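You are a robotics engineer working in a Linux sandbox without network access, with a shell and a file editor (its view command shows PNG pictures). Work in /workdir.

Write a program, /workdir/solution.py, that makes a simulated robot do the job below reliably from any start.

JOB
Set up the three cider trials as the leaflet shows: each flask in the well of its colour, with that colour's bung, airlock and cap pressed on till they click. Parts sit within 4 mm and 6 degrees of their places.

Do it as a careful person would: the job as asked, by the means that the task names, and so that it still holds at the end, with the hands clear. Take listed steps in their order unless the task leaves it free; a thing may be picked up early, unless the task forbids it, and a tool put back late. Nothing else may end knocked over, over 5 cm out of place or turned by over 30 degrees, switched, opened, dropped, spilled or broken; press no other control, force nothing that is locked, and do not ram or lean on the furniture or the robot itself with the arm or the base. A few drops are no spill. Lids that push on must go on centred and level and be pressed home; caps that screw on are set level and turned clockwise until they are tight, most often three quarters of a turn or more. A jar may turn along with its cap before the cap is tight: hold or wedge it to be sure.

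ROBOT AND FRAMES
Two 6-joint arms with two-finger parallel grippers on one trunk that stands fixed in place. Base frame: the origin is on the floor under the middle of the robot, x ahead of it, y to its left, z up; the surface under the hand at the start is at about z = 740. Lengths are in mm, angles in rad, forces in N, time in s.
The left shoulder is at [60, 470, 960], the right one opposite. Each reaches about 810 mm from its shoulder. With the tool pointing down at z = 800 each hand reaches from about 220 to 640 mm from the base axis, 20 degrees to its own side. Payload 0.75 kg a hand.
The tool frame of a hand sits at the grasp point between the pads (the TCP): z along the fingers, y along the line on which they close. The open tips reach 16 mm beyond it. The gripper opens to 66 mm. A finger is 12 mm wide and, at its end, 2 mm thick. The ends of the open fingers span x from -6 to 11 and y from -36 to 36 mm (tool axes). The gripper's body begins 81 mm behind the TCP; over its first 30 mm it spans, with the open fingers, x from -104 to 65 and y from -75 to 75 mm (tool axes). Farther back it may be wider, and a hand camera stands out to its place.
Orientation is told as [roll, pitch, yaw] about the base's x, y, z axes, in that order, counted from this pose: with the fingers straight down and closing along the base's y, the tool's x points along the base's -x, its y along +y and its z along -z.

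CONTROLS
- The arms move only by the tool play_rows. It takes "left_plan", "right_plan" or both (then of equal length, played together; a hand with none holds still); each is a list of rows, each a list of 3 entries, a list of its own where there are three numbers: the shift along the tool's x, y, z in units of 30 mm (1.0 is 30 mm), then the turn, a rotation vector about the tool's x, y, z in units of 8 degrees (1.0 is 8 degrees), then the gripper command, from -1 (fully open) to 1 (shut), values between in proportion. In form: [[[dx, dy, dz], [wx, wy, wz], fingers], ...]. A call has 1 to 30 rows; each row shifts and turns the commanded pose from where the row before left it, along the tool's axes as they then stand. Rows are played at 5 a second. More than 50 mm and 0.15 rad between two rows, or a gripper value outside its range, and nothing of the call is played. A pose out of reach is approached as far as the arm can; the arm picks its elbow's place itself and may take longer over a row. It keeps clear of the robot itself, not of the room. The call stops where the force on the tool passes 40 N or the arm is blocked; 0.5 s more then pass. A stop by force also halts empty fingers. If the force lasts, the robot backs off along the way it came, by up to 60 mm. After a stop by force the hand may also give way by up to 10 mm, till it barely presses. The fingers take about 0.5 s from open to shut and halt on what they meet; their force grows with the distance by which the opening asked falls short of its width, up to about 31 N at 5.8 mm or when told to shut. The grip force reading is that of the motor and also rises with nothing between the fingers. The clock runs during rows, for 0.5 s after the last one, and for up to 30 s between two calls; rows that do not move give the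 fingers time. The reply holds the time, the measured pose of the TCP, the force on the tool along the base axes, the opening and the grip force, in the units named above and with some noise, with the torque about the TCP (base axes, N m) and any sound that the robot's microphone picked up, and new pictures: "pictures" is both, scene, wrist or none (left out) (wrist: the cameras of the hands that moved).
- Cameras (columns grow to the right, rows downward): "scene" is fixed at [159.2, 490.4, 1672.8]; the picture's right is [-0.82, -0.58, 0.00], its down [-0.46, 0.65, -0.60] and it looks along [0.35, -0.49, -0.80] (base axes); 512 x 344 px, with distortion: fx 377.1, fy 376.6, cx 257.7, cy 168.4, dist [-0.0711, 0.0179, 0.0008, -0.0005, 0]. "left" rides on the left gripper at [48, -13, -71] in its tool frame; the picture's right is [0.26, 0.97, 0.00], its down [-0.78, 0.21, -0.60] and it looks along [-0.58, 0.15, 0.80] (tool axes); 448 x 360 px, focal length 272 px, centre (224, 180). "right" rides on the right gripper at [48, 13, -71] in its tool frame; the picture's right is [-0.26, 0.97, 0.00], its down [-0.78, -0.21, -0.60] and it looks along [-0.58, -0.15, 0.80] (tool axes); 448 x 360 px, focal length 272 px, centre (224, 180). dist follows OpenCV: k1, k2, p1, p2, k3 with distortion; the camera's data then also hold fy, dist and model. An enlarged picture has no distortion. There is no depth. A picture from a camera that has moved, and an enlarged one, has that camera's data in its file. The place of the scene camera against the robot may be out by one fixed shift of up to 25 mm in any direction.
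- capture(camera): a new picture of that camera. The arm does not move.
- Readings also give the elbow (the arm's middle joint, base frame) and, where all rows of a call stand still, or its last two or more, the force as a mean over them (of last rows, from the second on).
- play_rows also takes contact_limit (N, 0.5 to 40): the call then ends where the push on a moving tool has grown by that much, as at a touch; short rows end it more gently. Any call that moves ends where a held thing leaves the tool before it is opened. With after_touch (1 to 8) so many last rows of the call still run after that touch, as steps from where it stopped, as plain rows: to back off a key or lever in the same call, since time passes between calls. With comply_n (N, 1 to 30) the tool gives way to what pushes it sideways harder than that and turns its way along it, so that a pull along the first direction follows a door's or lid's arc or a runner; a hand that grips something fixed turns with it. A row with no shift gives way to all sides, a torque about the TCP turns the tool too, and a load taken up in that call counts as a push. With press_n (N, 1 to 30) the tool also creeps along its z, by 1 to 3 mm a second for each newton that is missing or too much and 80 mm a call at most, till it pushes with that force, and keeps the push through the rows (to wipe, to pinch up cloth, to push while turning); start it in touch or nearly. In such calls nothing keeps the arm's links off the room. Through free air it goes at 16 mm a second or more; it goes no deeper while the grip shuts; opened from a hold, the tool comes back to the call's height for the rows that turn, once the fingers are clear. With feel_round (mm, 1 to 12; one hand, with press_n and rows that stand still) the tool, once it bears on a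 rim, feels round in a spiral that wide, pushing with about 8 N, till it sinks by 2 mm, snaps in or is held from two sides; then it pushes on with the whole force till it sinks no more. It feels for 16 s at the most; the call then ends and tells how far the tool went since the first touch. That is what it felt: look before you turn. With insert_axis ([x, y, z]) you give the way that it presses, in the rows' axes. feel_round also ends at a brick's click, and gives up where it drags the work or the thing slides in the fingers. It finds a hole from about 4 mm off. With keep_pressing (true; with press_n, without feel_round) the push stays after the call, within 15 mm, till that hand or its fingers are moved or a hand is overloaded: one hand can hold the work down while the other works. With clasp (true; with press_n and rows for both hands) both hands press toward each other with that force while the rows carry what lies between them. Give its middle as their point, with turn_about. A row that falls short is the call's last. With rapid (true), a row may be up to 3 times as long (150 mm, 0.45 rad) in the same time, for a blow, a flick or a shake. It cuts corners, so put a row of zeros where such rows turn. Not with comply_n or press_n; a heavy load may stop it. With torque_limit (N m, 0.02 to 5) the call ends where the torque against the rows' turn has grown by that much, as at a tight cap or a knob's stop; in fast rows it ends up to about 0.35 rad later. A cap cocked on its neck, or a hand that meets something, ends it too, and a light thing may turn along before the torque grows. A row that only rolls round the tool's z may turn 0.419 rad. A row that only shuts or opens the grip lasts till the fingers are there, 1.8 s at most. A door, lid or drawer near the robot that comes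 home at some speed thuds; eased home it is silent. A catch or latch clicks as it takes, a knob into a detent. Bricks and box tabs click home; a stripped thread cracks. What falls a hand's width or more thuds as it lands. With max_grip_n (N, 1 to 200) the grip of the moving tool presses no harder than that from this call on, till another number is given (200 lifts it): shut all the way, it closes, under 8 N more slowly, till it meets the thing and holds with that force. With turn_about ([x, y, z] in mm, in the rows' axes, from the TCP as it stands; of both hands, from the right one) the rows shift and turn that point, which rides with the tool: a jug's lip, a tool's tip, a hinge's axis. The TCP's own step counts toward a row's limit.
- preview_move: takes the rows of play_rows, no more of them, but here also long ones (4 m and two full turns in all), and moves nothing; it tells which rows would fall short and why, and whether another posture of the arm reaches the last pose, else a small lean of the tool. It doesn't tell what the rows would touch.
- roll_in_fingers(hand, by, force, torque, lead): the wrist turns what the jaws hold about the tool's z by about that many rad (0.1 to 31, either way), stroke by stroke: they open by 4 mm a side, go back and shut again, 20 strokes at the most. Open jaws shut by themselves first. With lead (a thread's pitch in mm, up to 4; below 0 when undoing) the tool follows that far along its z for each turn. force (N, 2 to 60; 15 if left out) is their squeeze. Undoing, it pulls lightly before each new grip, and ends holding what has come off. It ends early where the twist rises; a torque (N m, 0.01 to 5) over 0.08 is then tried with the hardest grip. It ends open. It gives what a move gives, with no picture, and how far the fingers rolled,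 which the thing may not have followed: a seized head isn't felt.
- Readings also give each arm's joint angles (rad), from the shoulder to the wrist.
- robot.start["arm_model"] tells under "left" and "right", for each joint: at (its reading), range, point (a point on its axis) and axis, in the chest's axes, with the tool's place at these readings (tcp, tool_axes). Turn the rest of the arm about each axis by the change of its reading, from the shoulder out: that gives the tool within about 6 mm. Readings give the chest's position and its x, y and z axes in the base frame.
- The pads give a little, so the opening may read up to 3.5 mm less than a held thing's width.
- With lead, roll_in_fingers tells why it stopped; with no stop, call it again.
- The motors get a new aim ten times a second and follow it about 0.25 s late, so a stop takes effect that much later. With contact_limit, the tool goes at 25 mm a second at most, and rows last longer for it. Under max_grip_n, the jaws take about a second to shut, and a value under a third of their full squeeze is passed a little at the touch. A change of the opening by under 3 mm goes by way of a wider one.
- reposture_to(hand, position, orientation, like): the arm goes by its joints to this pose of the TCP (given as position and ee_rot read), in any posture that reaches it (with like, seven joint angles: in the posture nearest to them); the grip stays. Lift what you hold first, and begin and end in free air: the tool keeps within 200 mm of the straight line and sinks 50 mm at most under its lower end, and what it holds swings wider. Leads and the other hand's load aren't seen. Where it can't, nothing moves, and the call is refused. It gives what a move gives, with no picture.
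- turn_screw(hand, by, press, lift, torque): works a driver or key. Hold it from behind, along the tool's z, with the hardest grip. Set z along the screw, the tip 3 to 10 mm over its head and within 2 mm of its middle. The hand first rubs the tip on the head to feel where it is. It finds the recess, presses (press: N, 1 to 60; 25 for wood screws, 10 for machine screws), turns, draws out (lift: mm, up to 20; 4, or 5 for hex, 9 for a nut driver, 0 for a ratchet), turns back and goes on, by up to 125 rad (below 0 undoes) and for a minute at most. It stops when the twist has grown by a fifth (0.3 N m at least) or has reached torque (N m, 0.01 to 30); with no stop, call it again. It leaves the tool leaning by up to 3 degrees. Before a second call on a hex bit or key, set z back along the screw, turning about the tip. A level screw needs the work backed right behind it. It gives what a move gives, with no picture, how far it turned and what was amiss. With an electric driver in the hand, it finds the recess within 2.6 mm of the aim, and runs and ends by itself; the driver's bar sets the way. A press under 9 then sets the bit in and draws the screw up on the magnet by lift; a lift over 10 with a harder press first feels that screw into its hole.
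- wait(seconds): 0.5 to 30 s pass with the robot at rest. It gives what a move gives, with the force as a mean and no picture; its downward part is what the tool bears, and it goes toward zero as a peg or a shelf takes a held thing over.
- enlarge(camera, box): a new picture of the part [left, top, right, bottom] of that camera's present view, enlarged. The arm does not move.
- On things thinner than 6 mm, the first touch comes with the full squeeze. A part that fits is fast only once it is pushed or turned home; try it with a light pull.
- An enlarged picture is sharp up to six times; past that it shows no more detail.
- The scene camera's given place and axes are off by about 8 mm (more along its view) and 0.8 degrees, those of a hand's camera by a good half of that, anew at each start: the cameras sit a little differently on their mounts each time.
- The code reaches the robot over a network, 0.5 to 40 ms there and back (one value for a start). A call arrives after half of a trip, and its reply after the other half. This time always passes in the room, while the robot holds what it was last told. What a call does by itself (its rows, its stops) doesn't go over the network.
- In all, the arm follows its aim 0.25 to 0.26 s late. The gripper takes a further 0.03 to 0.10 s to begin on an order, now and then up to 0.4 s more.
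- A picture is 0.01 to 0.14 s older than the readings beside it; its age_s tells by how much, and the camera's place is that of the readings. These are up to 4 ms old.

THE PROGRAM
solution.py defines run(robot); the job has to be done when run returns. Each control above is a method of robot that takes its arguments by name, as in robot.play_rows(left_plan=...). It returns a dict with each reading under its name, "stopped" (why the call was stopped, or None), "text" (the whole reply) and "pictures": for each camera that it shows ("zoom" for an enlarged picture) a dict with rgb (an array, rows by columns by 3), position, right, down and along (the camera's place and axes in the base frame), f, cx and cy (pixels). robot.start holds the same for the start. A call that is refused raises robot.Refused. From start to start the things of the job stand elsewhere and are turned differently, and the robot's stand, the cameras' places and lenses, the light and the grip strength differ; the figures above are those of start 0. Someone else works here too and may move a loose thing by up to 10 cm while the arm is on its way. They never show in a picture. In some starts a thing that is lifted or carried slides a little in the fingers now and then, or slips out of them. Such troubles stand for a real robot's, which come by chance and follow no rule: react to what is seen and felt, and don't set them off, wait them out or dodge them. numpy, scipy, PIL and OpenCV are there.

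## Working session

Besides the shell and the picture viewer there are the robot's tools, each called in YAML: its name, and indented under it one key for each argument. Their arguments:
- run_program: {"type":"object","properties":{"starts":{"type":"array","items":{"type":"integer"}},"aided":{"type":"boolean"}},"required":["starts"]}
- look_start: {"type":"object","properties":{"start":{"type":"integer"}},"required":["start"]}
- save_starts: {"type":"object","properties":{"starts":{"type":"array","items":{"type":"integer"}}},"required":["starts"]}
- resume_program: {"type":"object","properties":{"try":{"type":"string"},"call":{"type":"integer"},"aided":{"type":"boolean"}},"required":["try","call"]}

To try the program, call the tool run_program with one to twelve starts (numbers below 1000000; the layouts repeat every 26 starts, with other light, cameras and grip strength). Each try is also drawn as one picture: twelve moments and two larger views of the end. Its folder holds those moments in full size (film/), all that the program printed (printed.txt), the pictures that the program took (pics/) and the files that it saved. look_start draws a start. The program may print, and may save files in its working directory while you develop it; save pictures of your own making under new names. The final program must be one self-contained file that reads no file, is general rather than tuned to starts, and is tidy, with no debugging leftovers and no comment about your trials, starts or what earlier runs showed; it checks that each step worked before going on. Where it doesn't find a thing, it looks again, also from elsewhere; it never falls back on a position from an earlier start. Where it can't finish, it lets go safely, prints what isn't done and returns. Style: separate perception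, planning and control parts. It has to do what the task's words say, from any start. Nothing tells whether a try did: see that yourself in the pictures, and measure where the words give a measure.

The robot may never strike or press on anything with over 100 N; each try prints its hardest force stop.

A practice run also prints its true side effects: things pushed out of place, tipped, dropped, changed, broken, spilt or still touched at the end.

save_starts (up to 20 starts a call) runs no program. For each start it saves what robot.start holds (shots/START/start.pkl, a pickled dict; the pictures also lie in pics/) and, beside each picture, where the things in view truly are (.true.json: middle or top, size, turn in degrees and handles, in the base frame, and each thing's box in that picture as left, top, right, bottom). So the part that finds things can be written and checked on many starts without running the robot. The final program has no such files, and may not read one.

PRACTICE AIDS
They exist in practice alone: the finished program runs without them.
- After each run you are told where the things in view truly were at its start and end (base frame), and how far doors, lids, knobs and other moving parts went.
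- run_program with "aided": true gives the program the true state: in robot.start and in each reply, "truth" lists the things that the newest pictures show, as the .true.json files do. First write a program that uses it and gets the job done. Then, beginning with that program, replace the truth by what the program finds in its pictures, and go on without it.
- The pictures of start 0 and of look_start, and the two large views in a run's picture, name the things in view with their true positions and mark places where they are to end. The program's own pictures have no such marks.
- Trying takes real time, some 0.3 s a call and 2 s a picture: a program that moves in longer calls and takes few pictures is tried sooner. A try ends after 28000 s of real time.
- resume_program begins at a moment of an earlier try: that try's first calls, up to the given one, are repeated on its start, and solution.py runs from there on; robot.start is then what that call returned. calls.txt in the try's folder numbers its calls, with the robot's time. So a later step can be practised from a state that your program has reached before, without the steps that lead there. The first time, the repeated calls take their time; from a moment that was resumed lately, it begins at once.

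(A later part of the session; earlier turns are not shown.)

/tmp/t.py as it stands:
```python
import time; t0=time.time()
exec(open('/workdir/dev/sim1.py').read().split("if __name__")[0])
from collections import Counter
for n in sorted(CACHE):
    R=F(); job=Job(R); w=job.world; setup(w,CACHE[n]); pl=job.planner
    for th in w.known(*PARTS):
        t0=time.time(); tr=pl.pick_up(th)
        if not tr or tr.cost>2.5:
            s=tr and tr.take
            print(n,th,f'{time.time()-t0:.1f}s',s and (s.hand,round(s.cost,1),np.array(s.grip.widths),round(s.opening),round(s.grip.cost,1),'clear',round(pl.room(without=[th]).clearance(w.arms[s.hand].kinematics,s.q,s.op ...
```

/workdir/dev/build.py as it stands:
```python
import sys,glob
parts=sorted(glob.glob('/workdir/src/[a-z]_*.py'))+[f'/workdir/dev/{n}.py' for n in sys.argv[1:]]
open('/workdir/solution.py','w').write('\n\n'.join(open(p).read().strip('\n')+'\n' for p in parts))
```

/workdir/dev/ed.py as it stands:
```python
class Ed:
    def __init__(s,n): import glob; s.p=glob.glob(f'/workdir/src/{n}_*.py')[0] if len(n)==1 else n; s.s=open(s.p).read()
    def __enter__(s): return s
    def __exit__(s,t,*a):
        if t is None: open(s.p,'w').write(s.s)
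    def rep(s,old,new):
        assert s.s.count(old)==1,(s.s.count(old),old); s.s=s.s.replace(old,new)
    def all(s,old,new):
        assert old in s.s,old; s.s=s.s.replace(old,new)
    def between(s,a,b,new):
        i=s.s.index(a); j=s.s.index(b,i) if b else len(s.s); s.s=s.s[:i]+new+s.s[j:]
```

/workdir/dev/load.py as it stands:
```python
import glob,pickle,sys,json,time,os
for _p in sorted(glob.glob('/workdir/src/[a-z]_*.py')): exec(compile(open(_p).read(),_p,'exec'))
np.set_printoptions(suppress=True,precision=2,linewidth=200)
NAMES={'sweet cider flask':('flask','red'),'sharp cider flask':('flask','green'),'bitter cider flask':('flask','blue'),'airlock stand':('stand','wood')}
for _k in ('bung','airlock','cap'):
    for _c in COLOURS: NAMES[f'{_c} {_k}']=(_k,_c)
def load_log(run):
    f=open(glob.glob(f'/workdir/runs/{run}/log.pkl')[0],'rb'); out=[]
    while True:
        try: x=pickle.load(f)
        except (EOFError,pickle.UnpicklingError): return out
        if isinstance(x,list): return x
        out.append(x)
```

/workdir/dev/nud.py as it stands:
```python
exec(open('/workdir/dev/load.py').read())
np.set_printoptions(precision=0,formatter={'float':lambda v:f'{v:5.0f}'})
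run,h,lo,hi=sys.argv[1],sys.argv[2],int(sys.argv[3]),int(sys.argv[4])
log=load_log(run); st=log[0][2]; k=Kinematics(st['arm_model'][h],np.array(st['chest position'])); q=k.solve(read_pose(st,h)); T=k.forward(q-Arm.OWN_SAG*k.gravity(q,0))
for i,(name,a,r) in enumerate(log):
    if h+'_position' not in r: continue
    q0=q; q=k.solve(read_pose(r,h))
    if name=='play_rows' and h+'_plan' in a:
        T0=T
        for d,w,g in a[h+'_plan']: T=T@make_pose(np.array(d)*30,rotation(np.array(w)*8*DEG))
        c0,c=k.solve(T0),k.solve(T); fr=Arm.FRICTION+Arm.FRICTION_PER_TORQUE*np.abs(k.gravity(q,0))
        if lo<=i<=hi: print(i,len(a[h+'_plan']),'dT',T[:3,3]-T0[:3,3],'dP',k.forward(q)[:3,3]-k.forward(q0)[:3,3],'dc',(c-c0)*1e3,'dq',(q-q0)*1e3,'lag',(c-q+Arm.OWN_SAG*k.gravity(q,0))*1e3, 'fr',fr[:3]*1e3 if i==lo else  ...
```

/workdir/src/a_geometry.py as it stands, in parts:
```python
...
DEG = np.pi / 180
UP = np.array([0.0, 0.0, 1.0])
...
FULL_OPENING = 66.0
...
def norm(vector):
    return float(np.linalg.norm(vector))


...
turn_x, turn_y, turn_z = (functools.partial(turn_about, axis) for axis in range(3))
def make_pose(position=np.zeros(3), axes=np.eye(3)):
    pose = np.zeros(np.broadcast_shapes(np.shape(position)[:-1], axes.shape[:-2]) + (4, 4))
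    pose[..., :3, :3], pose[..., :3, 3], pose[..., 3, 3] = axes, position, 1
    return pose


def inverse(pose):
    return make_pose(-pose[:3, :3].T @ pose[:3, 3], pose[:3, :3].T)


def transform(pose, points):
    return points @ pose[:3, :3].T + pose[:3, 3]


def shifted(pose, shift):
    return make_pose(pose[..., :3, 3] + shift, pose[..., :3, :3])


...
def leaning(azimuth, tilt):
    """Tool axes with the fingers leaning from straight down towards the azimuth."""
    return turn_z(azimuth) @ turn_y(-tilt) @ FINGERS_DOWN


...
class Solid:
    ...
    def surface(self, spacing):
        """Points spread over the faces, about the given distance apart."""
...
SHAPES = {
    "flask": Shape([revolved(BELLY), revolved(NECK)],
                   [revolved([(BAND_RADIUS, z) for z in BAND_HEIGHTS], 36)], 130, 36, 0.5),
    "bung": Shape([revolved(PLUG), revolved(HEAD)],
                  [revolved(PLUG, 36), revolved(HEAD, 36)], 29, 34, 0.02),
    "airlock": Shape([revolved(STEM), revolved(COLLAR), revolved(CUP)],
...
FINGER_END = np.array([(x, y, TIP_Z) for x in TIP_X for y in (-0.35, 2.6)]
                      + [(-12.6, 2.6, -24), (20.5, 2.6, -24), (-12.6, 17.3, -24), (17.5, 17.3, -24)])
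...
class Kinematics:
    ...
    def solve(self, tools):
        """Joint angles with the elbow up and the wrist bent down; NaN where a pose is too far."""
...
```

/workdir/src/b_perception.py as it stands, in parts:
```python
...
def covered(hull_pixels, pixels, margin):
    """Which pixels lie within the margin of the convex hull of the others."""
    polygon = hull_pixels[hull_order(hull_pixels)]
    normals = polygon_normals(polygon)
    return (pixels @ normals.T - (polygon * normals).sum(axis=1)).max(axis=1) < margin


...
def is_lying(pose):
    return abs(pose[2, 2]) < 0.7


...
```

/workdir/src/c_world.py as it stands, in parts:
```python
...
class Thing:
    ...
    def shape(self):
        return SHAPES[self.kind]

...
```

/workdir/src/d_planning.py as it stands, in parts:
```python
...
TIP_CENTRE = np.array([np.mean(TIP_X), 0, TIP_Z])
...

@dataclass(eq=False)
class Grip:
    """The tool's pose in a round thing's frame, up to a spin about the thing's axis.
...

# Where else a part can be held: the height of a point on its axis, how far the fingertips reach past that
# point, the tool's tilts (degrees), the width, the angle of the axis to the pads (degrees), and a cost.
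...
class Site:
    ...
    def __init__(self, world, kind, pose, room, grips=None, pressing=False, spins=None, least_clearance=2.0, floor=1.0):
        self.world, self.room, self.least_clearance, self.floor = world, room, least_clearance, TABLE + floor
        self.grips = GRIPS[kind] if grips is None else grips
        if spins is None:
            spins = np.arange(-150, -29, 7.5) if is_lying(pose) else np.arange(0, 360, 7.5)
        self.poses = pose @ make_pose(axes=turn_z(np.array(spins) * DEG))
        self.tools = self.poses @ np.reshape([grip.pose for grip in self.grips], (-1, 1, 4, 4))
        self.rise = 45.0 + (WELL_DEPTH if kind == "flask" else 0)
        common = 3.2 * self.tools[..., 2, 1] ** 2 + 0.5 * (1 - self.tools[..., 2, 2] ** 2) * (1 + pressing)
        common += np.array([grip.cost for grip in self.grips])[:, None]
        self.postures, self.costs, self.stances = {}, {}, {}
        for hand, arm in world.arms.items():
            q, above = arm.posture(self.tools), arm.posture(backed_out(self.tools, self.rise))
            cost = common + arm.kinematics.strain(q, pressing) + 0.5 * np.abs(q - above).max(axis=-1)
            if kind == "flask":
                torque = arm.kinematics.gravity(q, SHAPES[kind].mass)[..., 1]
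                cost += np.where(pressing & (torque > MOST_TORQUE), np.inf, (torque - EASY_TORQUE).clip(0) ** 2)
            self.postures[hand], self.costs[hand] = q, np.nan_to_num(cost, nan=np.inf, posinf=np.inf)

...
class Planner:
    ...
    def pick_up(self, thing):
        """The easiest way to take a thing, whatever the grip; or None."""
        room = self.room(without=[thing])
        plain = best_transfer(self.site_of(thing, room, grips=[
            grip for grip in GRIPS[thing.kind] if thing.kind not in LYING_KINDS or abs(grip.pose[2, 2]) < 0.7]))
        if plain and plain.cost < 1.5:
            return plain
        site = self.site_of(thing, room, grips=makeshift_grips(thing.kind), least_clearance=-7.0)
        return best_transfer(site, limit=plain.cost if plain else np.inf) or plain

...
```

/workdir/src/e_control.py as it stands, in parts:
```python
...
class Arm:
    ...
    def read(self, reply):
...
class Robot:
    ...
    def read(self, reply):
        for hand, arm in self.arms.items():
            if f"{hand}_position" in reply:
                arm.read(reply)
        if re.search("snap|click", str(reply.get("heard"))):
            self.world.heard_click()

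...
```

View /workdir/runs/019_start9/film.png

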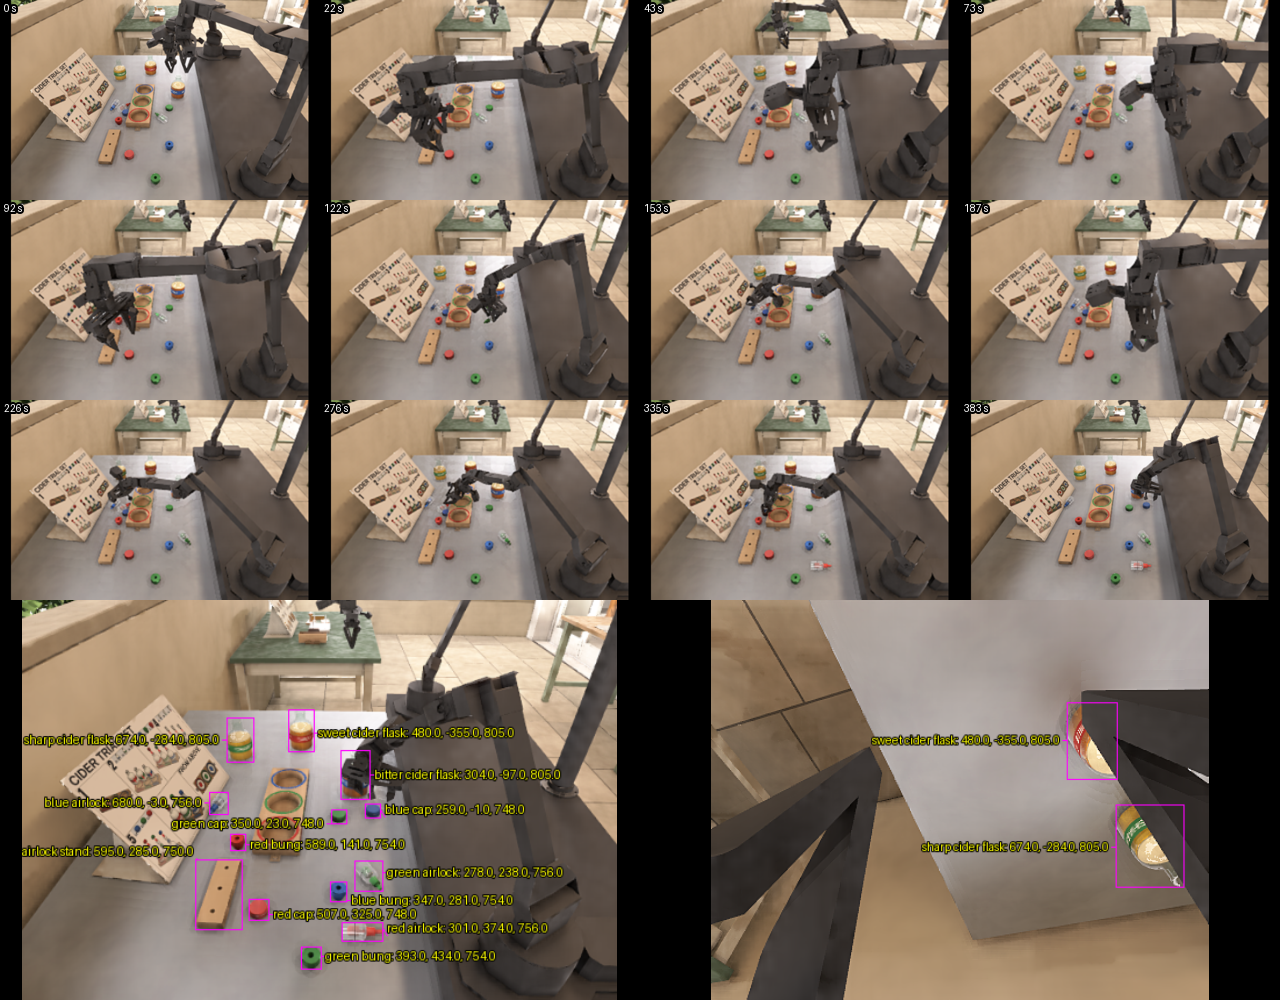

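```bash
cd /workdir; cat > /tmp/e.py <<'EOF'
exec(open('/workdir/dev/ed.py').read())
with Ed('d') as e:
    e.between('# Where else a part can be held','@dataclass\nclass Stance','''# Where else a part can be held: the height of a point on its axis, the tool's tilts from the axis (degrees),
# the width there, and a cost.
HOLDS = {
    "flask": [],
    "bung": [(24, range(0, 66, 5), 34, 0.5)],
    "cap": [(10, range(0, 66, 5), 39, 0.5)],
    "airlock": [*((height, range(30, 151, 10), 32, 0.5) for height in (39, 49, 60, 70)),
                (21, range(60, 151, 5), 15.6, 1.0)],
}


@functools.cache
def makeshift_grips(kind):
    """Grips that only serve to move a part: on any hold, also askew or with one finger close by."""
    skin, grips = np.vstack([solid.surface(3) for solid in SHAPES[kind].body]), []
    for height, tilts, width, cost in HOLDS[kind]:
        for tilt, roll in itertools.product(tilts, range(0, 360, 10)):
            axes = leaning(0, tilt * DEG) @ turn_z(roll * DEG)
            skew = np.arcsin(min(abs(axes[2, 1]), 1)) / DEG
            pose = make_pose(UP * height - axes @ (TIP_CENTRE - 4.5 * UP), axes)
            local = transform(inverse(pose), skin)
            between = local[covered(FINGER_END[:, ::2], local[:, ::2], 0.0), 1]
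            spare = np.ptp(between) - width
            for gaps in ((6, 6), (2, 8), (8, 2)) if skew < 36 and -2 < spare < 14 else ():
                low, high = between.min() - gaps[0], between.max() + gaps[1]
                price = cost + 0.1 * abs(spare) + (skew / 24) ** 2 + 1.5 * (gaps[0] != gaps[1])
                if high - low < FULL_OPENING and (tilt or roll == 0):
                    grips.append(Grip(shifted(pose, axes[:, 1] * (low + high) / 2), (width, width + max(spare, 0)),
                                      high - low, price, square=False))
    return grips


''')
    e.rep('spins = np.arange(-150, -29, 7.5) if is_lying(pose)','spins = np.arange(-150, -29, 3) if is_lying(pose)')
    e.rep('least_clearance=-7.0)','least_clearance=-7.0, floor=0.0)')
EOF
python /tmp/e.py; (OMP_NUM_THREADS=1 python /tmp/t.py &  OMP_NUM_THREADS=1 python dev/sim1.py 9 16; wait)
```

```text
0 red airlock 3.5s ('right', np.float64(10.1), array([32.  , 42.99]), 66, np.float64(3.8), 'clear', np.float64(-3.6), array([0.63, 1.18, 0.76, 0.24, 0.44, 0.01]))
9 red airlock 7.2s ('right', np.float64(6.7), array([15.6, 18.1]), 38, np.float64(1.7), 'clear', np.float64(-1.2), array([ 0.67,  1.19,  0.72,  0.52,  0.63, -0.13]))
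9 blue airlock 0.9s ('left', np.float64(11.2), array([15.6, 18.7]), 31, np.float64(1.9), 'clear', np.float64(-5.1), array([-0.6 ,  1.2 ,  0.73, -0.26,  0.49,  1.88]))
9 blue cap 3.0s ('left', np.float64(5.6), array([39.  , 39.61]), 52, np.float64(0.7), 'clear', np.float64(-1.8), array([-0.67,  1.16,  0.65,  0.01,  1.06,  2.6 ]))
12 green airlock 8.4s ('left', np.float64(7.2), array([32.  , 34.28]), 46, np.float64(1.1), 'clear', np.float64(-3.2), array([-0.56,  1.17,  0.78, -0.69,  0.65,  0.93]))
12 red airlock 0.6s ('left', np.float64(3.0), array([15.6, 15.6]), 28, np.float64(1.0), 'clear', np.float64(9.7), array([-0.33,  1.18,  0.75, -0.1 ,  0.48, -1.42]))
16 red airlock 0.6s ('left', np.float64(7.4), array([15.6, 15.6]), 28, np.float64(1.0), 'clear', np.float64(-0.9), array([-0.47,  1.2 ,  0.78, -0.41,  0.35,  1.92]))
20 red airlock 4.2s ('left', np.float64(4.2), array([32.  , 33.09]), 45, np.float64(0.7), 'clear', np.float64(0.1), array([-0.57,  1.18,  0.72, -0.09,  0.54,  0.39]))
The three trials are set up.
9 76s 335 2256 gaL0.0>T0.5 bcL5.6[w39]>T0.2 raL2.6[w32]>T0.1 baL6.6[w16]>T0.4 gfR0.5>0.7 rfR0.1>T0.1 rfL0.1>0.1 bfR0.1>0.1 gbL0.6>0.9 rbL1.5>0.7 bbL0.8>1.2 gaL0.4>0.7 raL0.4>1.0 baL0.4>0.7 (noview1) gcR0.4>0.4 rcL0.1>0.2 bcR0.1>0.2
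The three trials are set up.
16 57s 325 2085 bcR0.4>T0.0 gbL0.7>T0.2 baR2.0[w32]>T0.7 raL7.4[w16]>T0.1 gfR0.4>0.3 rfR0.2>0.2 bfR0.1>0.1 gbR0.1>0.5 rbL0.8>1.1 bbR0.1>0.6 gaR1.2>1.3 raL0.3>0.6 baR1.2>1.2 gcR0.1>0.1 (noview1) rcR0.1>0.2 bcR0.1>0.1/workdir/src/e_control.py:146: RuntimeWarning: invalid value encountered in divide
  strokes = (np.abs(self.kinematics.solve(starts) - q) / per_millimetre)[:, :3].min(axis=1)
```

```bash
cd /workdir; cat > /tmp/e.py <<'EOF'
exec(open('/workdir/dev/ed.py').read())
with Ed('e') as e:
    e.between('        q = self.kinematics.solve(goal)\n        per_mill','    def settle','''        changes = self.kinematics.solve(np.vstack([shifted(goal, np.eye(3)), starts])) - self.kinematics.solve(goal)
        strokes = np.abs(changes[3:, :3]) / np.linalg.norm(changes[:3, :3], axis=0)
        return starts[np.nan_to_num(strokes.min(axis=1)).argmax()]

''')
EOF
python /tmp/e.py; OMP_NUM_THREADS=1 python dev/sim1.py 1; python dev/build.py rec full
```

```text
The three trials are set up.
1 26s 311 1935 bbL0.1>T0.1 raL0.2>T0.1 gfR0.2>0.9 rfR0.1>T0.1 rfL0.1>0.1 bfR0.1>0.2 gbL0.3>0.9 rbL0.1>0.8 bbR0.1>0.5 gaL0.6>0.7 raL0.3>1.0 baL0.7>0.7 gcL0.7>0.4 rcL0.1>0.2 bcL1.0>0.7
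```

run_program:
  starts: [16,9,6,10]
  aided: true

```text
start 16: the program ran to its end; ended at 832 s after 548 calls; force stops 0; side effects: none; picture: runs/022_start16/film.png
truly, at the start (base frame, mm): sweet cider flask middle [304.0, -305.0, 805.0], turned 58.0 degrees; sharp cider flask middle [665.0, -594.0, 805.0], turned 86.0 degrees; bitter cider flask middle [410.0, -510.0, 805.0], turned 0.0 degrees; red bung middle [455.0, 233.0, 754.0], turned 163.0 degrees; red airlock middle [694.0, 100.0, 756.0], turned -22.0 degrees; red cap middle [380.0, -42.0, 748.0], turned 118.0 degrees; green bung middle [529.0, -13.0, 754.0], turned 28.0 degrees; green airlock middle [382.0, 59.0, 756.0], turned -12.0 degrees; green cap middle [320.0, -139.0, 748.0], turned -176.0 degrees; blue bung middle [294.0, 98.0, 754.0], turned 104.0 degrees; blue airlock middle [596.0, -56.0, 756.0], turned 152.0 degrees; blue cap middle [577.0, -193.0, 748.0], turned -97.0 degrees; airlock stand middle [595.0, 85.0, 750.0], turned -90.0 degrees; cider trial leaflet middle [716.0, -263.0, 873.0], turned -90.0 degrees
truly, at the end (base frame, mm): sweet cider flask middle [494.0, -90.0, 815.0], turned 66.0 degrees; sharp cider flask middle [495.0, -199.0, 815.0], turned 132.0 degrees; bitter cider flask middle [494.0, -310.0, 815.0], turned 29.0 degrees; red bung middle [494.0, -90.0, 881.0], turned -11.0 degrees; red airlock middle [494.0, -90.0, 919.0], turned 66.0 degrees; red cap middle [494.0, -90.0, 955.0], turned 103.0 degrees; green bung middle [495.0, -199.0, 881.0], turned 13.0 degrees; green airlock middle [495.0, -199.0, 919.0], turned 126.0 degrees; green cap middle [495.0, -199.0, 955.0], turned 178.0 degrees; blue bung middle [494.0,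 -310.0, 881.0], turned 59.0 degrees; blue airlock middle [494.0, -310.0, 919.0], turned 110.0 degrees; blue cap middle [494.0, -310.0, 955.0], turned 105.0 degrees
The three trials are set up.
1008s 549 calls; relay bc | relay gb | relay ba | relay ra | 436:the right hand does not get where it is sent | relay gc

start 9: the program ran to its end; ended at 819 s after 507 calls; force stops 0; side effects: none; picture: runs/022_start9/film.png
truly, at the start (base frame, mm): sweet cider flask middle [480.0, -355.0, 805.0], turned 90.0 degrees; sharp cider flask middle [674.0, -284.0, 805.0], turned -146.0 degrees; bitter cider flask middle [304.0, -97.0, 805.0], turned 132.0 degrees; red bung middle [589.0, 141.0, 754.0], turned -23.0 degrees; red airlock middle [584.0, 30.0, 756.0], turned -41.0 degrees; red cap middle [507.0, 325.0, 748.0], turned 140.0 degrees; green bung middle [393.0, 434.0, 754.0], turned 56.0 degrees; green airlock middle [392.0, 101.0, 756.0], turned 47.0 degrees; green cap middle [350.0, 23.0, 748.0], turned -70.0 degrees; blue bung middle [347.0, 281.0, 754.0], turned 53.0 degrees; blue airlock middle [640.0, 25.0, 756.0], turned -14.0 degrees; blue cap middle [569.0, 69.0, 748.0], turned 89.0 degrees
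truly, at the end (base frame, mm): sweet cider flask middle [494.0, 111.0, 815.0], turned 157.0 degrees; bitter cider flask middle [494.0, -109.0, 815.0], turned 117.0 degrees; red bung middle [494.0, 111.0, 881.0], turned 14.0 degrees; red airlock middle [494.0, 111.0, 919.0], turned -122.0 degrees; red cap middle [494.0, 111.0, 955.0], turned 110.0 degrees; green airlock middle [494.0, 1.0, 919.0], turned 153.0 degrees; green cap middle [494.0, 1.0, 955.0], turned -61.0 degrees; blue bung middle [494.0, -109.0, 881.0], turned -135.0 degrees; blue airlock middle [683.0, 11.0, 756.0], turned 167.0 degrees
Not done: the blue airlock is not in place; no hand can bring the blue airlock to its place.
Not done: the blue cap is not in place; the left hand does not get where it is sent.
1042s 508 calls; relay ga | 80:the left hand does not get where it is sent | relay bc | relay ra | relay rf | 190:the left hand has no free path | relay rf | 431:no hand can bring the blue airlock to its pl | 431:no hand can bring the blue airlock to its pl | 431:no hand can bring the blue airlock to its pl | 431:no hand can bring the blue airlock to its pl | 431:no hand can bring the blue airlock to its pl | 431:no hand can bring the blue airlock to its pl | 431:no hand can bring the blue airlock to its pl

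start 6: the program ran to its end; ended at 868 s after 584 calls; force stops 0; side effects: none; picture: runs/022_start6/film.png
truly, at the start (base frame, mm): sweet cider flask middle [485.0, -373.0, 805.0], turned 107.0 degrees; sharp cider flask middle [649.0, -330.0, 805.0], turned 22.0 degrees; bitter cider flask middle [403.0, -116.0, 805.0], turned 129.0 degrees; red bung middle [426.0, -10.0, 754.0], turned 8.0 degrees; red airlock middle [552.0, 201.0, 756.0], turned 39.0 degrees; red cap middle [536.0, 258.0, 748.0], turned -11.0 degrees; green bung middle [456.0, 216.0, 754.0], turned 2.0 degrees; green airlock middle [668.0, -44.0, 756.0], turned -61.0 degrees; green cap middle [474.0, 369.0, 748.0], turned -97.0 degrees; blue bung middle [334.0, 15.0, 754.0], turned -76.0 degrees; blue airlock middle [368.0, 252.0, 756.0], turned -67.0 degrees; blue cap middle [660.0, 422.0, 748.0], turned 43.0 degrees
truly, at the end (base frame, mm): sweet cider flask middle [545.0, 59.0, 815.0], turned 179.0 degrees; sharp cider flask middle [545.0, -50.0, 815.0], turned 43.0 degrees; bitter cider flask middle [544.0, -160.0, 815.0], turned 114.0 degrees; red bung middle [545.0, 59.0, 881.0], turned 37.0 degrees; red airlock middle [545.0, 59.0, 919.0], turned -84.0 degrees; red cap middle [545.0, 59.0, 955.0], turned -57.0 degrees; green bung middle [545.0, -50.0, 881.0], turned 135.0 degrees; green airlock middle [545.0, -50.0, 919.0], turned 116.0 degrees; green cap middle [540.0, 358.0, 748.0], turned -95.0 degrees; blue bung middle [544.0, -160.0, 881.0], turned -106.0 degrees; blue airlock middle [544.0, -160.0, 919.0], turned 125.0 degrees; blue cap middle [544.0, -160.0, 955.0], turned -40.0 degrees
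Not done: the green cap is not in place; the green cap is not where it was.
1085s 585 calls; relay bc | relay ba | relay ga | relay rf | 258:the left hand does not get where it is sent | relay rb | 451:the green cap slipped out of the fingers | 460:the green cap is not where it was | 466:the green cap is not where it was | 472:the green cap is not where it was | 478:the green cap is not where it was | 484:the green cap is not where it was | 490:the green cap is not where it was | 557:noclick blue cap

start 10: the program ran to its end; ended at 837 s after 576 calls; force stops 0; side effects: none; picture: runs/022_start10/film.png
truly, at the start (base frame, mm): sweet cider flask middle [539.0, -274.0, 805.0], turned 52.0 degrees; sharp cider flask middle [487.0, -404.0, 805.0], turned -147.0 degrees; bitter cider flask middle [330.0, -98.0, 805.0], turned 150.0 degrees; red bung middle [402.0, 422.0, 754.0], turned 120.0 degrees; red airlock middle [617.0, -102.0, 756.0], turned 53.0 degrees; red cap middle [511.0, 265.0, 748.0], turned -167.0 degrees; green airlock middle [463.0, 414.0, 756.0], turned 170.0 degrees; green cap middle [233.0, 46.0, 748.0], turned 61.0 degrees; blue bung middle [400.0, 238.0, 754.0], turned 59.0 degrees; blue airlock middle [712.0, 287.0, 756.0], turned 86.0 degrees; blue cap middle [683.0, 391.0, 748.0], turned 54.0 degrees; airlock stand middle [595.0, 285.0, 750.0], turned -90.0 degrees
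truly, at the end (base frame, mm): sweet cider flask middle [494.0, 109.0, 815.0], turned 60.0 degrees; sharp cider flask middle [495.0, 1.0, 815.0], turned -132.0 degrees; bitter cider flask middle [493.0, -111.0, 815.0], turned 136.0 degrees; red bung middle [494.0, 109.0, 881.0], turned 90.0 degrees; red airlock middle [494.0, 109.0, 919.0], turned -180.0 degrees; red cap middle [494.0, 109.0, 955.0], turned 178.0 degrees; green bung middle [495.0, 1.0, 881.0], turned -120.0 degrees; green airlock middle [495.0, 1.0, 919.0], turned 35.0 degrees; green cap middle [495.0, 1.0, 955.0], turned -5.0 degrees; blue bung middle [493.0, -111.0, 881.0], turned 179.0 degrees; blue airlock middle [493.0, -111.0, 919.0], turned 50.0 degrees; blue cap middle [683.0, 391.0, 748.0], turned 54.0 degrees
Not done: the blue cap is not in place; the blue cap is not where it was.
1026s 577 calls; relay ba | relay ra | relay rf | 173:the right hand does not get where it is sent | relay bf | 433:the right hand cannot reach that far | relay gc | 519:the blue cap is not where it was | 528:the blue cap is not where it was | 537:the blue cap is not where it was | 546:the blue cap is not where it was | 555:the blue cap is not where it was | 564:the blue cap is not where it was | 573:the blue cap is not where it was
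```

```bash
cd /workdir; for s in 16 9 6 10; do echo == $s; grep -c settle runs/022_start$s/notes.txt; tail -1 runs/022_start$s/notes.txt | cut -c1-60; done; grep settle runs/022_start16/notes.txt | cut -c1-110
```

```text
== 16
57
END 1008s cpu 93s 549 calls; relay bc | relay gb | relay ba 
== 9
52
END 1042s cpu 122s 508 calls; relay ga | 80:the left hand do
== 6
52
END 1085s cpu 86s 585 calls; relay bc | relay ba | relay ga 
== 10
50
END 1026s cpu 80s 577 calls; relay ba | relay ra | relay rf 
[37] settle right miss [2.12 0.37 0.87] F [-6.  -3.9  0.9] bend 0.58
[38] settle right miss [-0.13 -0.14 -1.28] F [-6.9 -4.   0.4] bend 0.61
[57] settle left miss [1.91 0.1  1.94] F [-6.8  4.9  1.6] bend 0.48
[58] settle left miss [-1.17 -1.23 -0.41] F [-6.3  4.7  0.6] bend 0.51
[77] settle right miss [ 1.24 -0.35  1.44] F [-7.7 -4.4  1.1] bend 0.49
[78] settle right miss [ 1.1   0.27 -0.22] F [-7.2 -4.8  1.5] bend 0.48
[100] settle left miss [ 0.55 -0.42 -1.28] F [-7.7  3.7  2.2] bend 0.54
[116] settle right miss [ 0.06  0.32 -0.6 ] F [ 1.  -0.2  1.8] bend 1.00
[129] settle right miss [2.79 1.53 3.38] F [-0.5  0.5 -3.8] bend 1.51
[130] settle right miss [-0.76  0.87 -0.1 ] F [ 0.6  0.2 -3.1] bend 1.51
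[131] settle right miss [-0.47 -1.45  1.07] F [ 0.  -0.3 -3.6] bend 1.52
[132] settle right miss [-1.09  0.77 -1.38] F [ 0.1 -0.7 -2.7] bend 1.51
[149] settle right miss [ 0.18 -0.12  1.48] F [0.6 0.3 1.7] bend 2.19
[163] settle right miss [-0.52  0.06  1.79] F [-0.1 -1.1 -3.4] bend 0.77
[180] settle right miss [0.79 0.23 1.38] F [0.7 0.3 1.6] bend 1.86
[193] settle right miss [0.43 1.36 0.49] F [ 0.6 -0.1 -3.3] bend 1.31
[194] settle right miss [-0.84  1.65 -1.26] F [ 0.  -0.3 -3.6] bend 1.30
[195] settle right miss [ 0.24 -0.38  1.55] F [ 0.6  0.8 -3.7] bend 1.31
[215] settle right miss [1.71 2.19 2.25] F [-4.2 -7.2  2. ] bend 0.52
[216] settle right miss [ 1.71  0.21 -1.22] F [-4.2 -7.1  1.1] bend 0.50
[217] settle right miss [ 0.17 -0.68  0.18] F [-4.3 -7.   0. ] bend 0.53
[231] settle right miss [-1.85  2.12 -0.32] F [-0.8 -0.8 -0.2] bend 1.30
[232] settle right miss [ 1.81 -0.1   0.67] F [0.4 0.  0.8] bend 1.29
[233] settle right miss [-2.14 -0.15 -0.6 ] F [-0.4  0.6  1.5] bend 1.30
[234] settle right miss [ 1.95 -0.17  2.24] F [1.3 1.  0.8] bend 1.29
[252] settle left miss [ 0.45  0.5  -0.57] F [-4.4  3.1  1. ] bend 0.60
[268] settle left miss [ 1.6  -2.1   9.78] F [ 5.9 -8.1 -0.6] bend 0.40
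[269] settle left miss [ 0.19 -0.2  -1.13] F [ 6.1 -7.3 -1.3] bend 0.45
[288] settle right miss [-2.21 -1.33 -1.62] F [-2.7 -7.4  0.5] bend 0.56
[289] settle right miss [0.58 1.04 1.03] F [-2.4 -8.1  0.8] bend 0.52
[303] settle right miss [-0.14 -1.31  0.6 ] F [0.5 0.8 2.4] bend 1.45
[304] settle right miss [-0.58 -1.37 -1.19] F [1.5 0.5 0.9] bend 1.45
[305] settle right miss [ 0.43 -0.13 -1.2 ] F [0.  0.6 0.9] bend 1.45
[323] settle right miss [-0.07 -2.26 -1.32] F [-1.5 -4.4  4.9] bend 1.30
[324] settle right miss [-0.87 -0.46 -1.66] F [-3.  -4.1  3.7] bend 1.30
[325] settle right miss [-3.53  1.93 -0.39] F [-2.3 -3.6  2.5] bend 1.30
[326] settle right miss [ 1.   -0.59 -0.28] F [-2.3 -3.2  1.5] bend 1.30
[341] settle right miss [-0.85 -0.62  0.99] F [-0.3 -0.2  1.3] bend 1.74
[342] settle right miss [ 0.04 -0.51  0.99] F [-0.9  1.4  0.5] bend 1.73
[358] settle left miss [-1.33  0.28 -0.95] F [-4.   1.9  0.2] bend 0.77
[373] settle left miss [-0.38 -0.08  2.24] F [ 5.  -6.6  0.6] bend 0.51
[388] settle right miss [ 0.54 -0.26  0.51] F [-3.2  1.5  2. ] bend 1.14
[401] settle right miss [ 0.22 -1.51 -0.8 ] F [ 0.7 -0.2  1.7] bend 1.80
[402] settle right miss [ 0.16  0.2  -0.3 ] F [1.7 0.3 1.6] bend 1.81
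[419] settle right miss [-0.46 -0.05 -0.25] F [1.  0.6 0.7] bend 1.68
[433] settle right miss [-0.62 -1.93 -2.33] F [-1.2 -1.   0.4] bend 0.98
[434] settle right miss [ 1.06 -0.3   0.51] F [-0.8 -1.2 -0.2] bend 0.94
[435] settle right miss [1.12 0.47 1.23] F [ 1.3 -0.2  2.1] bend 0.94
[436] settle right miss [-2.12  1.66 -2.84] F [-1.3 -1.4 -0.3] bend 0.95
[455] settle right miss [-0.1  -1.2  -0.77] F [-2.7 -4.8  1.8] bend 0.64
[469] settle right miss [ 0.26  1.34 -1.68] F [0.2 0.3 2. ] bend 0.94
[470] settle right miss [ 0.14 -0.24  2.39] F [-0.4  0.2  1.6] bend 0.94
[489] settle right miss [ 0.5   0.88 -0.52] F [-2.1 -4.1  1.2] bend 1.19
[503] settle right miss [-0.75  0.96 -0.61] F [6.4 6.6 0.8] bend 0.60
[504] settle right miss [ 0.94 -0.32  0.55] F [5.3 5.6 1.5] bend 0.58
[524] settle right miss [-1.44  0.63 -0.39] F [0.8 0.  1.2] bend 1.09
[538] settle right miss [-0.72  0.21 -0.08] F [1.3 0.7 1.5] bend 1.16
```

```bash
cd /workdir; sh() { awk -v a=$2 -v b=$3 'match($0,/^\[[0-9]+\]/){n=substr($0,2,RLENGTH-2)+0} n>=a&&n<=b' runs/$1/notes.txt | cut -c1-${4:-200}; }; sh 022_start9 66 82; echo; sh 022_start9 180 192; echo;  sh 022_start6 440 468
```

```text
[66] slide left off [-2.19  1.95  2.43] [ 0.37  0.43 -0.03] F [-6.3  5.7 13. ] push 1.6962
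[67] relax left F [ 0.5 -1.4  0.6]
[68] open left 66 -> 65.9
[69] slide left off [-0.7   1.1  -1.35] [ 0.46  0.23 -0.01] F [ 0.  -0.3 -2.1] push None
[70] open left 66 -> 65.9
=== forward blue cap t=160s
CHECKPOINT 70_fw_blue_cap after call 70
[71] travel left n=2 to [571.  87. 820.] z [ 0.13 -0.23 -0.96] off [-0.4  -0.86  2.34] [-0.33  0.09 -0.03]
[72] around left gw+ rw+ rb+ ra+ bc+
[73] close left blue cap=True  blue cap: est-true [ 8.28 -0.4  -0.16] tilt est 0.0 true 0 over seat [  75.07  178.24 -207.24] true rel [-71.  44.  -8.] est rel [-69.52  44.51  -8.18]
take blue cap left cost 6.44 widths [39.   39.37] sq False q [-0.69  1.16  0.67  0.12  0.98 -0.69] open 59 at [577.  69. 740.] z [ 0.32 -0.13 -0.94]
[74] open left 59 -> 58.9
[75] travel left n=2 to [581.  74. 801.] z [ 0.32 -0.13 -0.94] off [ 2.86 -0.68  0.11] [ 0.02 -0.03  0.05]
[77] slide left off [-0.62 -0.12  1.27] [ 0.12  0.1  -0.21] F [1.4 0.1 2.6] push None
[79] settle left miss [ 6.29 -5.66 17.91] F [-5.2  5.4 11.2] bend 0.45
[80] settle left miss [ 3.98 -3.79 16.24] F [-9.3  8.4 18.7] bend 0.44
[80] SETBACK in take: the left hand does not get where it is sent
[81] slide left off [ -8.54   7.27 -35.1 ] [ 2.07  2.66 -0.1 ] F [ 0.3 -1.5 -1.3] push None
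[82] open left 66 -> 66.2
=== forward blue cap t=199s
CHECKPOINT 82_fw_blue_cap after call 82

[180] around left rf+ bf+ bc+
[181] close left red flask=True  red flask: est-true [8.39 0.15 0.22] tilt est 0.0 true 0 over seat [-235.77 -289.57   -9.43]
take red flask left cost 2.16 widths [36 36] sq True q [-1.27  0.93  0.85  0.05  0.74 -0.08] open 66 at [ 267. -180.  740.] z [ 0.2  -0.54 -0.82]
[182] open left 66 -> 65.7
[183] travel left n=3 to [ 269. -182.  903.] z [ 0.2  -0.54 -0.82] off [ 0.65 -0.75  1.37] [ 0.16 -0.2  -0.  ]
[184] slide left off [ 0.12 -1.57  0.25] [-0.2   0.01 -0.08] F [ 0.7 -0.3  0.8] push None
[185] settle left miss [-0.33  0.36  1.91] F [-1.5  3.4  0.8] bend 0.68
[186] settle left miss [ 0.89  0.86 -2.88] F [-1.4  6.4  1.3] bend 0.67
[187] settle left miss [-1.16 -1.1   0.17] F [-2.1  6.   0.7] bend 0.66
[188] open left 0 -> 34.2
[189] slide left off [ 2.12 -0.7   1.75] [-0.34 -0.39  0.07] F [ 3.4 -7.6 -6.7] push None
[190] slide left off [-0.59  0.36 -1.91] [-0.03  0.13  0.2 ] F [ 0.4 -1.  -7.5] push None
put_home red flask cost 0.56 open 66 z [ 0.46 -0.35 -0.82]
[190] SETBACK in put_home: the left hand has no free path
[191] slide left off [ 0.71 -0.45  0.09] [ 0.   -0.01  0.12] F [ 0.   0.1 -7.9] push None
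=== install red flask t=447s
CHECKPOINT 191_red_flask after call 191
set_down red flask at [600. 480. 740.]

[440] around left gc+
[441] close left green cap=True  green cap: est-true [-2.63 -4.57  0.29] tilt est 0.1 true 0 over seat [ -69.36  419.22 -206.36] true rel [ -71.  419. -171.] est rel [ -69.35  419.29 -170.36]
take green cap left cost 0.81 widths [39 39] sq True q [-0.19  1.13  0.91 -0.14  1.88  2.96] open 66 at [471. 364. 740.] z [-0.71 -0.   -0.71]
[442] open left 66 -> 66.2
[443] travel left n=2 to [474. 366. 802.] z [-0.7  -0.   -0.72] off [0.21 1.35 1.21] [ 0.18 -0.76  0.34]
[445] slide left off [-0.05  0.76 -0.18] [0.04 0.27 0.29] F [-4.9  1.3  1.8] push None
[447] settle left miss [ 0.07  0.35 -0.24] F [-5.4  0.9  1.4] bend 0.71
[448] open left 0 -> 37.5
[449] slide left off [-0.03 -0.51 -0.17] [-0.1   0.02 -0.22] F [ 3.7  0.5 -2.3] push None
put_home green cap cost 0.79 open 66 z [ 0.5  -0.5  -0.71]
[450] travel right n=2 to [ 330. -499. 1061.] z [ 0.  0. -1.] off [-0.02  0.94  0.87] [ 0.03 -0.23 -0.45]
[451] heard None stopped stopped in row 12 (left hand): the held thing left the tool; the commanded pose is now the measured one
[451] SETBACK in put_home: the green cap slipped out of the fingers
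[452] open left 66 -> 66.1
=== install green cap t=837s
CHECKPOINT 452_green_cap after call 452
[453] travel left n=1 to [ 483.  305. 1050.] z [-0.1   0.25 -0.96] off [ 2.78  5.03 -9.57] [ 0.32  1.45 -0.06]
[454] around left rw+ gf+ rf+ bf+ rb+ gc+ rc+ ws+
[455] travel left n=1 to [549. 341. 794.] z [-0.25  0.44 -0.87] off [ 1.48 -1.07 -0.86] [ 0.07  0.03 -0.31]
[456] around left gc+
[457] close left green cap=True  green cap: est-true [-2.09 -4.71 -0.06] tilt est 0.0 true 0 over seat [  -2.71  408.   -206.72] true rel [  -5.  408. -171.] est rel [  -2.73  408.08 -170.72]
take green cap left cost 0.91 widths [39 39] sq True q [-0.46  1.17  0.81  0.57  1.72 -2.37] open 66 at [538. 353. 740.] z [-0.18  0.68 -0.71]
[458] open left 66 -> 66.1
[459] travel left n=2 to [538. 349. 799.] z [-0.18  0.68 -0.71] off [-0.99 -2.54 -1.34] [ 0.15 -0.05  0.15]
[460] SETBACK in take: the green cap is not where it was
=== install green cap t=850s
CHECKPOINT 460_green_cap after call 460
[461] travel left n=2 to [547. 348. 795.] z [-0.24  0.43 -0.87] off [0.41 5.49 0.41] [-0.2  -0.25 -0.27]
[462] around left gc+
[463] close left green cap=True  green cap: est-true [-2.18 -4.6  -0.09] tilt est 0.0 true 0 over seat [  -2.78  408.06 -206.75] true rel [  -5.  408. -171.] est rel [  -2.79  408.14 -170.75]
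take green cap left cost 0.91 widths [39 39] sq True q [-0.46  1.17  0.81  0.57  1.72 -2.37] open 66 at [538. 353. 740.] z [-0.18  0.68 -0.71]
[464] open left 66 -> 66.1
[465] travel left n=1 to [538. 351. 800.] z [-0.19  0.68 -0.71] off [-0.02  0.22 -0.11] [0.14 0.23 0.2 ]
[466] SETBACK in take: the green cap is not where it was
=== install green cap t=855s
CHECKPOINT 466_green_cap after call 466
[467] travel left n=2 to [544. 341. 796.] z [-0.25  0.44 -0.87] off [-2.39 -1.55  1.  ] [ 0.12 -0.08 -0.14]
[468] around left gc+
```

```bash
cd /workdir; python dev/nud.py 022_start16 right 128 132 | cut -c1-200;python dev/nud.py 022_start16 right 228 234 | cut -c1-200; python dev/nud.py 022_start16 right 321 326 | cut -c1-200; python dev/nud.py 022_start16 right 431 436 | cut -c1-200
```

```text
129 5 dT [   -4     2    -8] dP [    3     2     0] dc [    5     5    22     7   -25    -1] dq [   -1     2     4    -1   -27     4] lag [    0    -0     3    16    -5   -15] fr 
130 5 dT [   -2    -1    -4] dP [   -1    -1    -4] dc [   -3     3     4    10     3   -12] dq [   -5     6    -2    22    10   -20] lag [    3    -3     9     4   -12    -7] fr 
131 5 dT [   -0    -0     0] dP [   -1    -1     1] dc [    3    -3     6   -13    -7     7] dq [    3    -9    11   -18    -8     5] lag [    2     3     3     9   -11    -5] fr 
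132 5 dT [    1     1    -1] dP [    0     1    -3] dc [   -0     6    -5     5     1     2] dq [   -1     9    -7    11     2     3] lag [    3    -1     5     3   -13    -6] fr 
229 2 dT [   -2     0    -3] dP [    0    -0    -1] dc [    4     4     5    -4     0     3] dq [    1     4    -1    -4     3    -1] lag [    8     5     9    -0    -2     3] fr 
231 5 dT [   -2     1    -6] dP [   -3     3    -6] dc [    3     5    13    -0   -15     3] dq [    9     5    13    -3   -15     7] lag [    2     5     9     2    -3    -1] fr 
232 5 dT [    2    -2     0] dP [    4    -2     1] dc [   -6     0    -1     2    -1    -3] dq [   -9     2    -5     2    -1    -1] lag [    4     3    13     2    -2    -3] fr 
233 5 dT [   -2     0    -1] dP [   -4     0    -1] dc [    2    -2     4    -0     1    -3] dq [    5    -5    11    -3     1     2] lag [    1     6     7     4    -2    -8] fr 
234 5 dT [    2     0     1] dP [    4    -0     3] dc [   -3     3    -6     3    -0    -4] dq [   -5     2   -11     2    -0    -6] lag [    3     8    11     5    -2    -6] fr 
321 6 dT [  -12     1   -44] dP [   -6    -2   -29] dc [   17    85     0   116   -21  -131] dq [    7    52    15   124   -31  -126] lag [    6    13     9    15     3   -23] fr [    5    14     5]
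323 5 dT [   -3     3   -13] dP [   -3     1   -15] dc [    6    35   -18    34    -2   -39] dq [    2    35   -13    36     1   -42] lag [    9    13     3    13    -1   -21] fr 
324 5 dT [   -0     2     1] dP [   -1     2    -0] dc [    3     0    -5    -2    -3     3] dq [    4     3    -4    -0    -3    -7] lag [    9    11     2    11    -1   -10] fr 
325 5 dT [    1     0     2] dP [   -3     2     1] dc [   -0    -2    -1    -2    -1    10] dq [    8    -3     1    -2    -6    16] lag [    1    12    -0    10     4   -16] fr 
326 5 dT [    4    -2     0] dP [    4    -3    -0] dc [   -8     1    -2    -1     6    -5] dq [  -12     2    -1    16     9   -17] lag [    4    10    -2    -6     1    -5] fr 
431 2 dT [   -1     4   -18] dP [    1    -0    -6] dc [   10    18    29    -9   -30    11] dq [   -0     1    20    -3   -25    -1] lag [    5     7    11    -3    -6     3] fr [    5    13     6]
433 5 dT [   -1     1   -10] dP [   -2    -1    -9] dc [    3     7    21    -3   -21     4] dq [    2    -7    43    -6   -39     6] lag [    6    21   -12    -0    12     0] fr 
434 5 dT [    1     2     2] dP [    2     2     3] dc [    1     9   -24     3    18    -3] dq [   -0    15   -34     2    27    -1] lag [    8    15    -1     1     3    -1] fr 
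435 5 dT [   -1     0    -1] dP [    0     1     1] dc [    1    -5    11     0    -8    -2] dq [   -0    -1    -1     4    -1   -10] lag [   10    11    11    -3    -5     7] fr 
436 5 dT [   -1    -0    -1] dP [   -3     1    -4] dc [    2    -5    12    -3    -8     8] dq [    8    -0    14    -7    -5    19] lag [    3     6     9     1    -7    -4] fr 
```

```bash
cd /workdir; cat dev/pic.py; python dev/pic.py 022_start6 3 456 457 460 ; cp dev/m.png dev/m0.png; sh() { awk -v a=$2 -v b=$3 'match($0,/^\[[0-9]+\]/){n=substr($0,2,RLENGTH-2)+0} n>=a&&n<=b' runs/$1/notes.txt | cut -c1-${4:-200}; }; sh 022_start10 510 520; python dev/pic.py 022_start10 3 513 514 517 519; python -c "
import cv2,numpy as np
a,b=cv2.imread('dev/m0.png'),cv2.imread('dev/m.png'); w=min(a.shape[1],b.shape[1]); cv2.imwrite('dev/m.png',np.vstack([a[:,:w],b[:,:w]]))"
```

```text
# pic.py run out cols call... : montage of the pictures of those calls
import sys,pickle,numpy as np,cv2
exec(open('/workdir/dev/load.py').read())
log=load_log(sys.argv[1]); cols=int(sys.argv[2]); ims=[]
for c in map(int,sys.argv[3:]):
    p=log[c][2].get('pictures') or {}
    for k,v in p.items():
        im=cv2.resize(np.ascontiguousarray(v['rgb'][...,::-1]),(448,360)); cv2.putText(im,f'{c} {log[c][1].get("camera")}',(4,14),0,0.5,(0,255,255)); ims.append(im)
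while len(ims)%cols: ims.append(np.zeros_like(ims[0]))
cv2.imwrite('/workdir/dev/m.png',np.vstack([np.hstack(ims[i:i+cols]) for i in range(0,len(ims),cols)]))
[510] slide left off [-0.99  1.05 -1.34] [-0.    0.    0.09] F [-4.5  4.2 -1.8] push None
[511] open left 66 -> 65.6
=== install blue cap t=941s
CHECKPOINT 511_blue_cap after call 511
[512] travel left n=2 to [677. 401. 806.] z [ 0.18 -0.18 -0.97] off [ 0.   -0.62  1.57] [-0.16  0.14  0.3 ]
[513] around left bc+
[514] close left blue cap=True  blue cap: est-true [-2.5   9.46 -0.49] tilt est 0.0 true 0 over seat [ 183.42  505.39 -207.97] true rel [ 190.  502. -171.] est rel [ 183.35  505.49 -171.97]
take blue cap left cost 1.07 widths [39 39] sq True q [ 0.13  1.16  0.89 -1.    1.08  1.8 ] open 66 at [681. 400. 740.] z [ 0.29 -0.71 -0.64]
[515] open left 66 -> 65.6
[516] travel left n=2 to [680. 403. 799.] z [ 0.29 -0.71 -0.64] off [ 0.53 -0.29 -0.15] [-0.19 -0.07 -0.04]
[518] slide left off [0.74 0.43 0.88] [ 0.02 -0.3   0.31] F [-3.   0.3  1.5] push None
[519] SETBACK in take: the blue cap is not where it was
[520] slide left off [-0.95 -1.57 -1.46] [-0.26  0.17 -0.34] F [ 6.4  1.3 -2.5] push None
=== install blue cap t=956s
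CHECKPOINT 520_blue_cap after call 520
```

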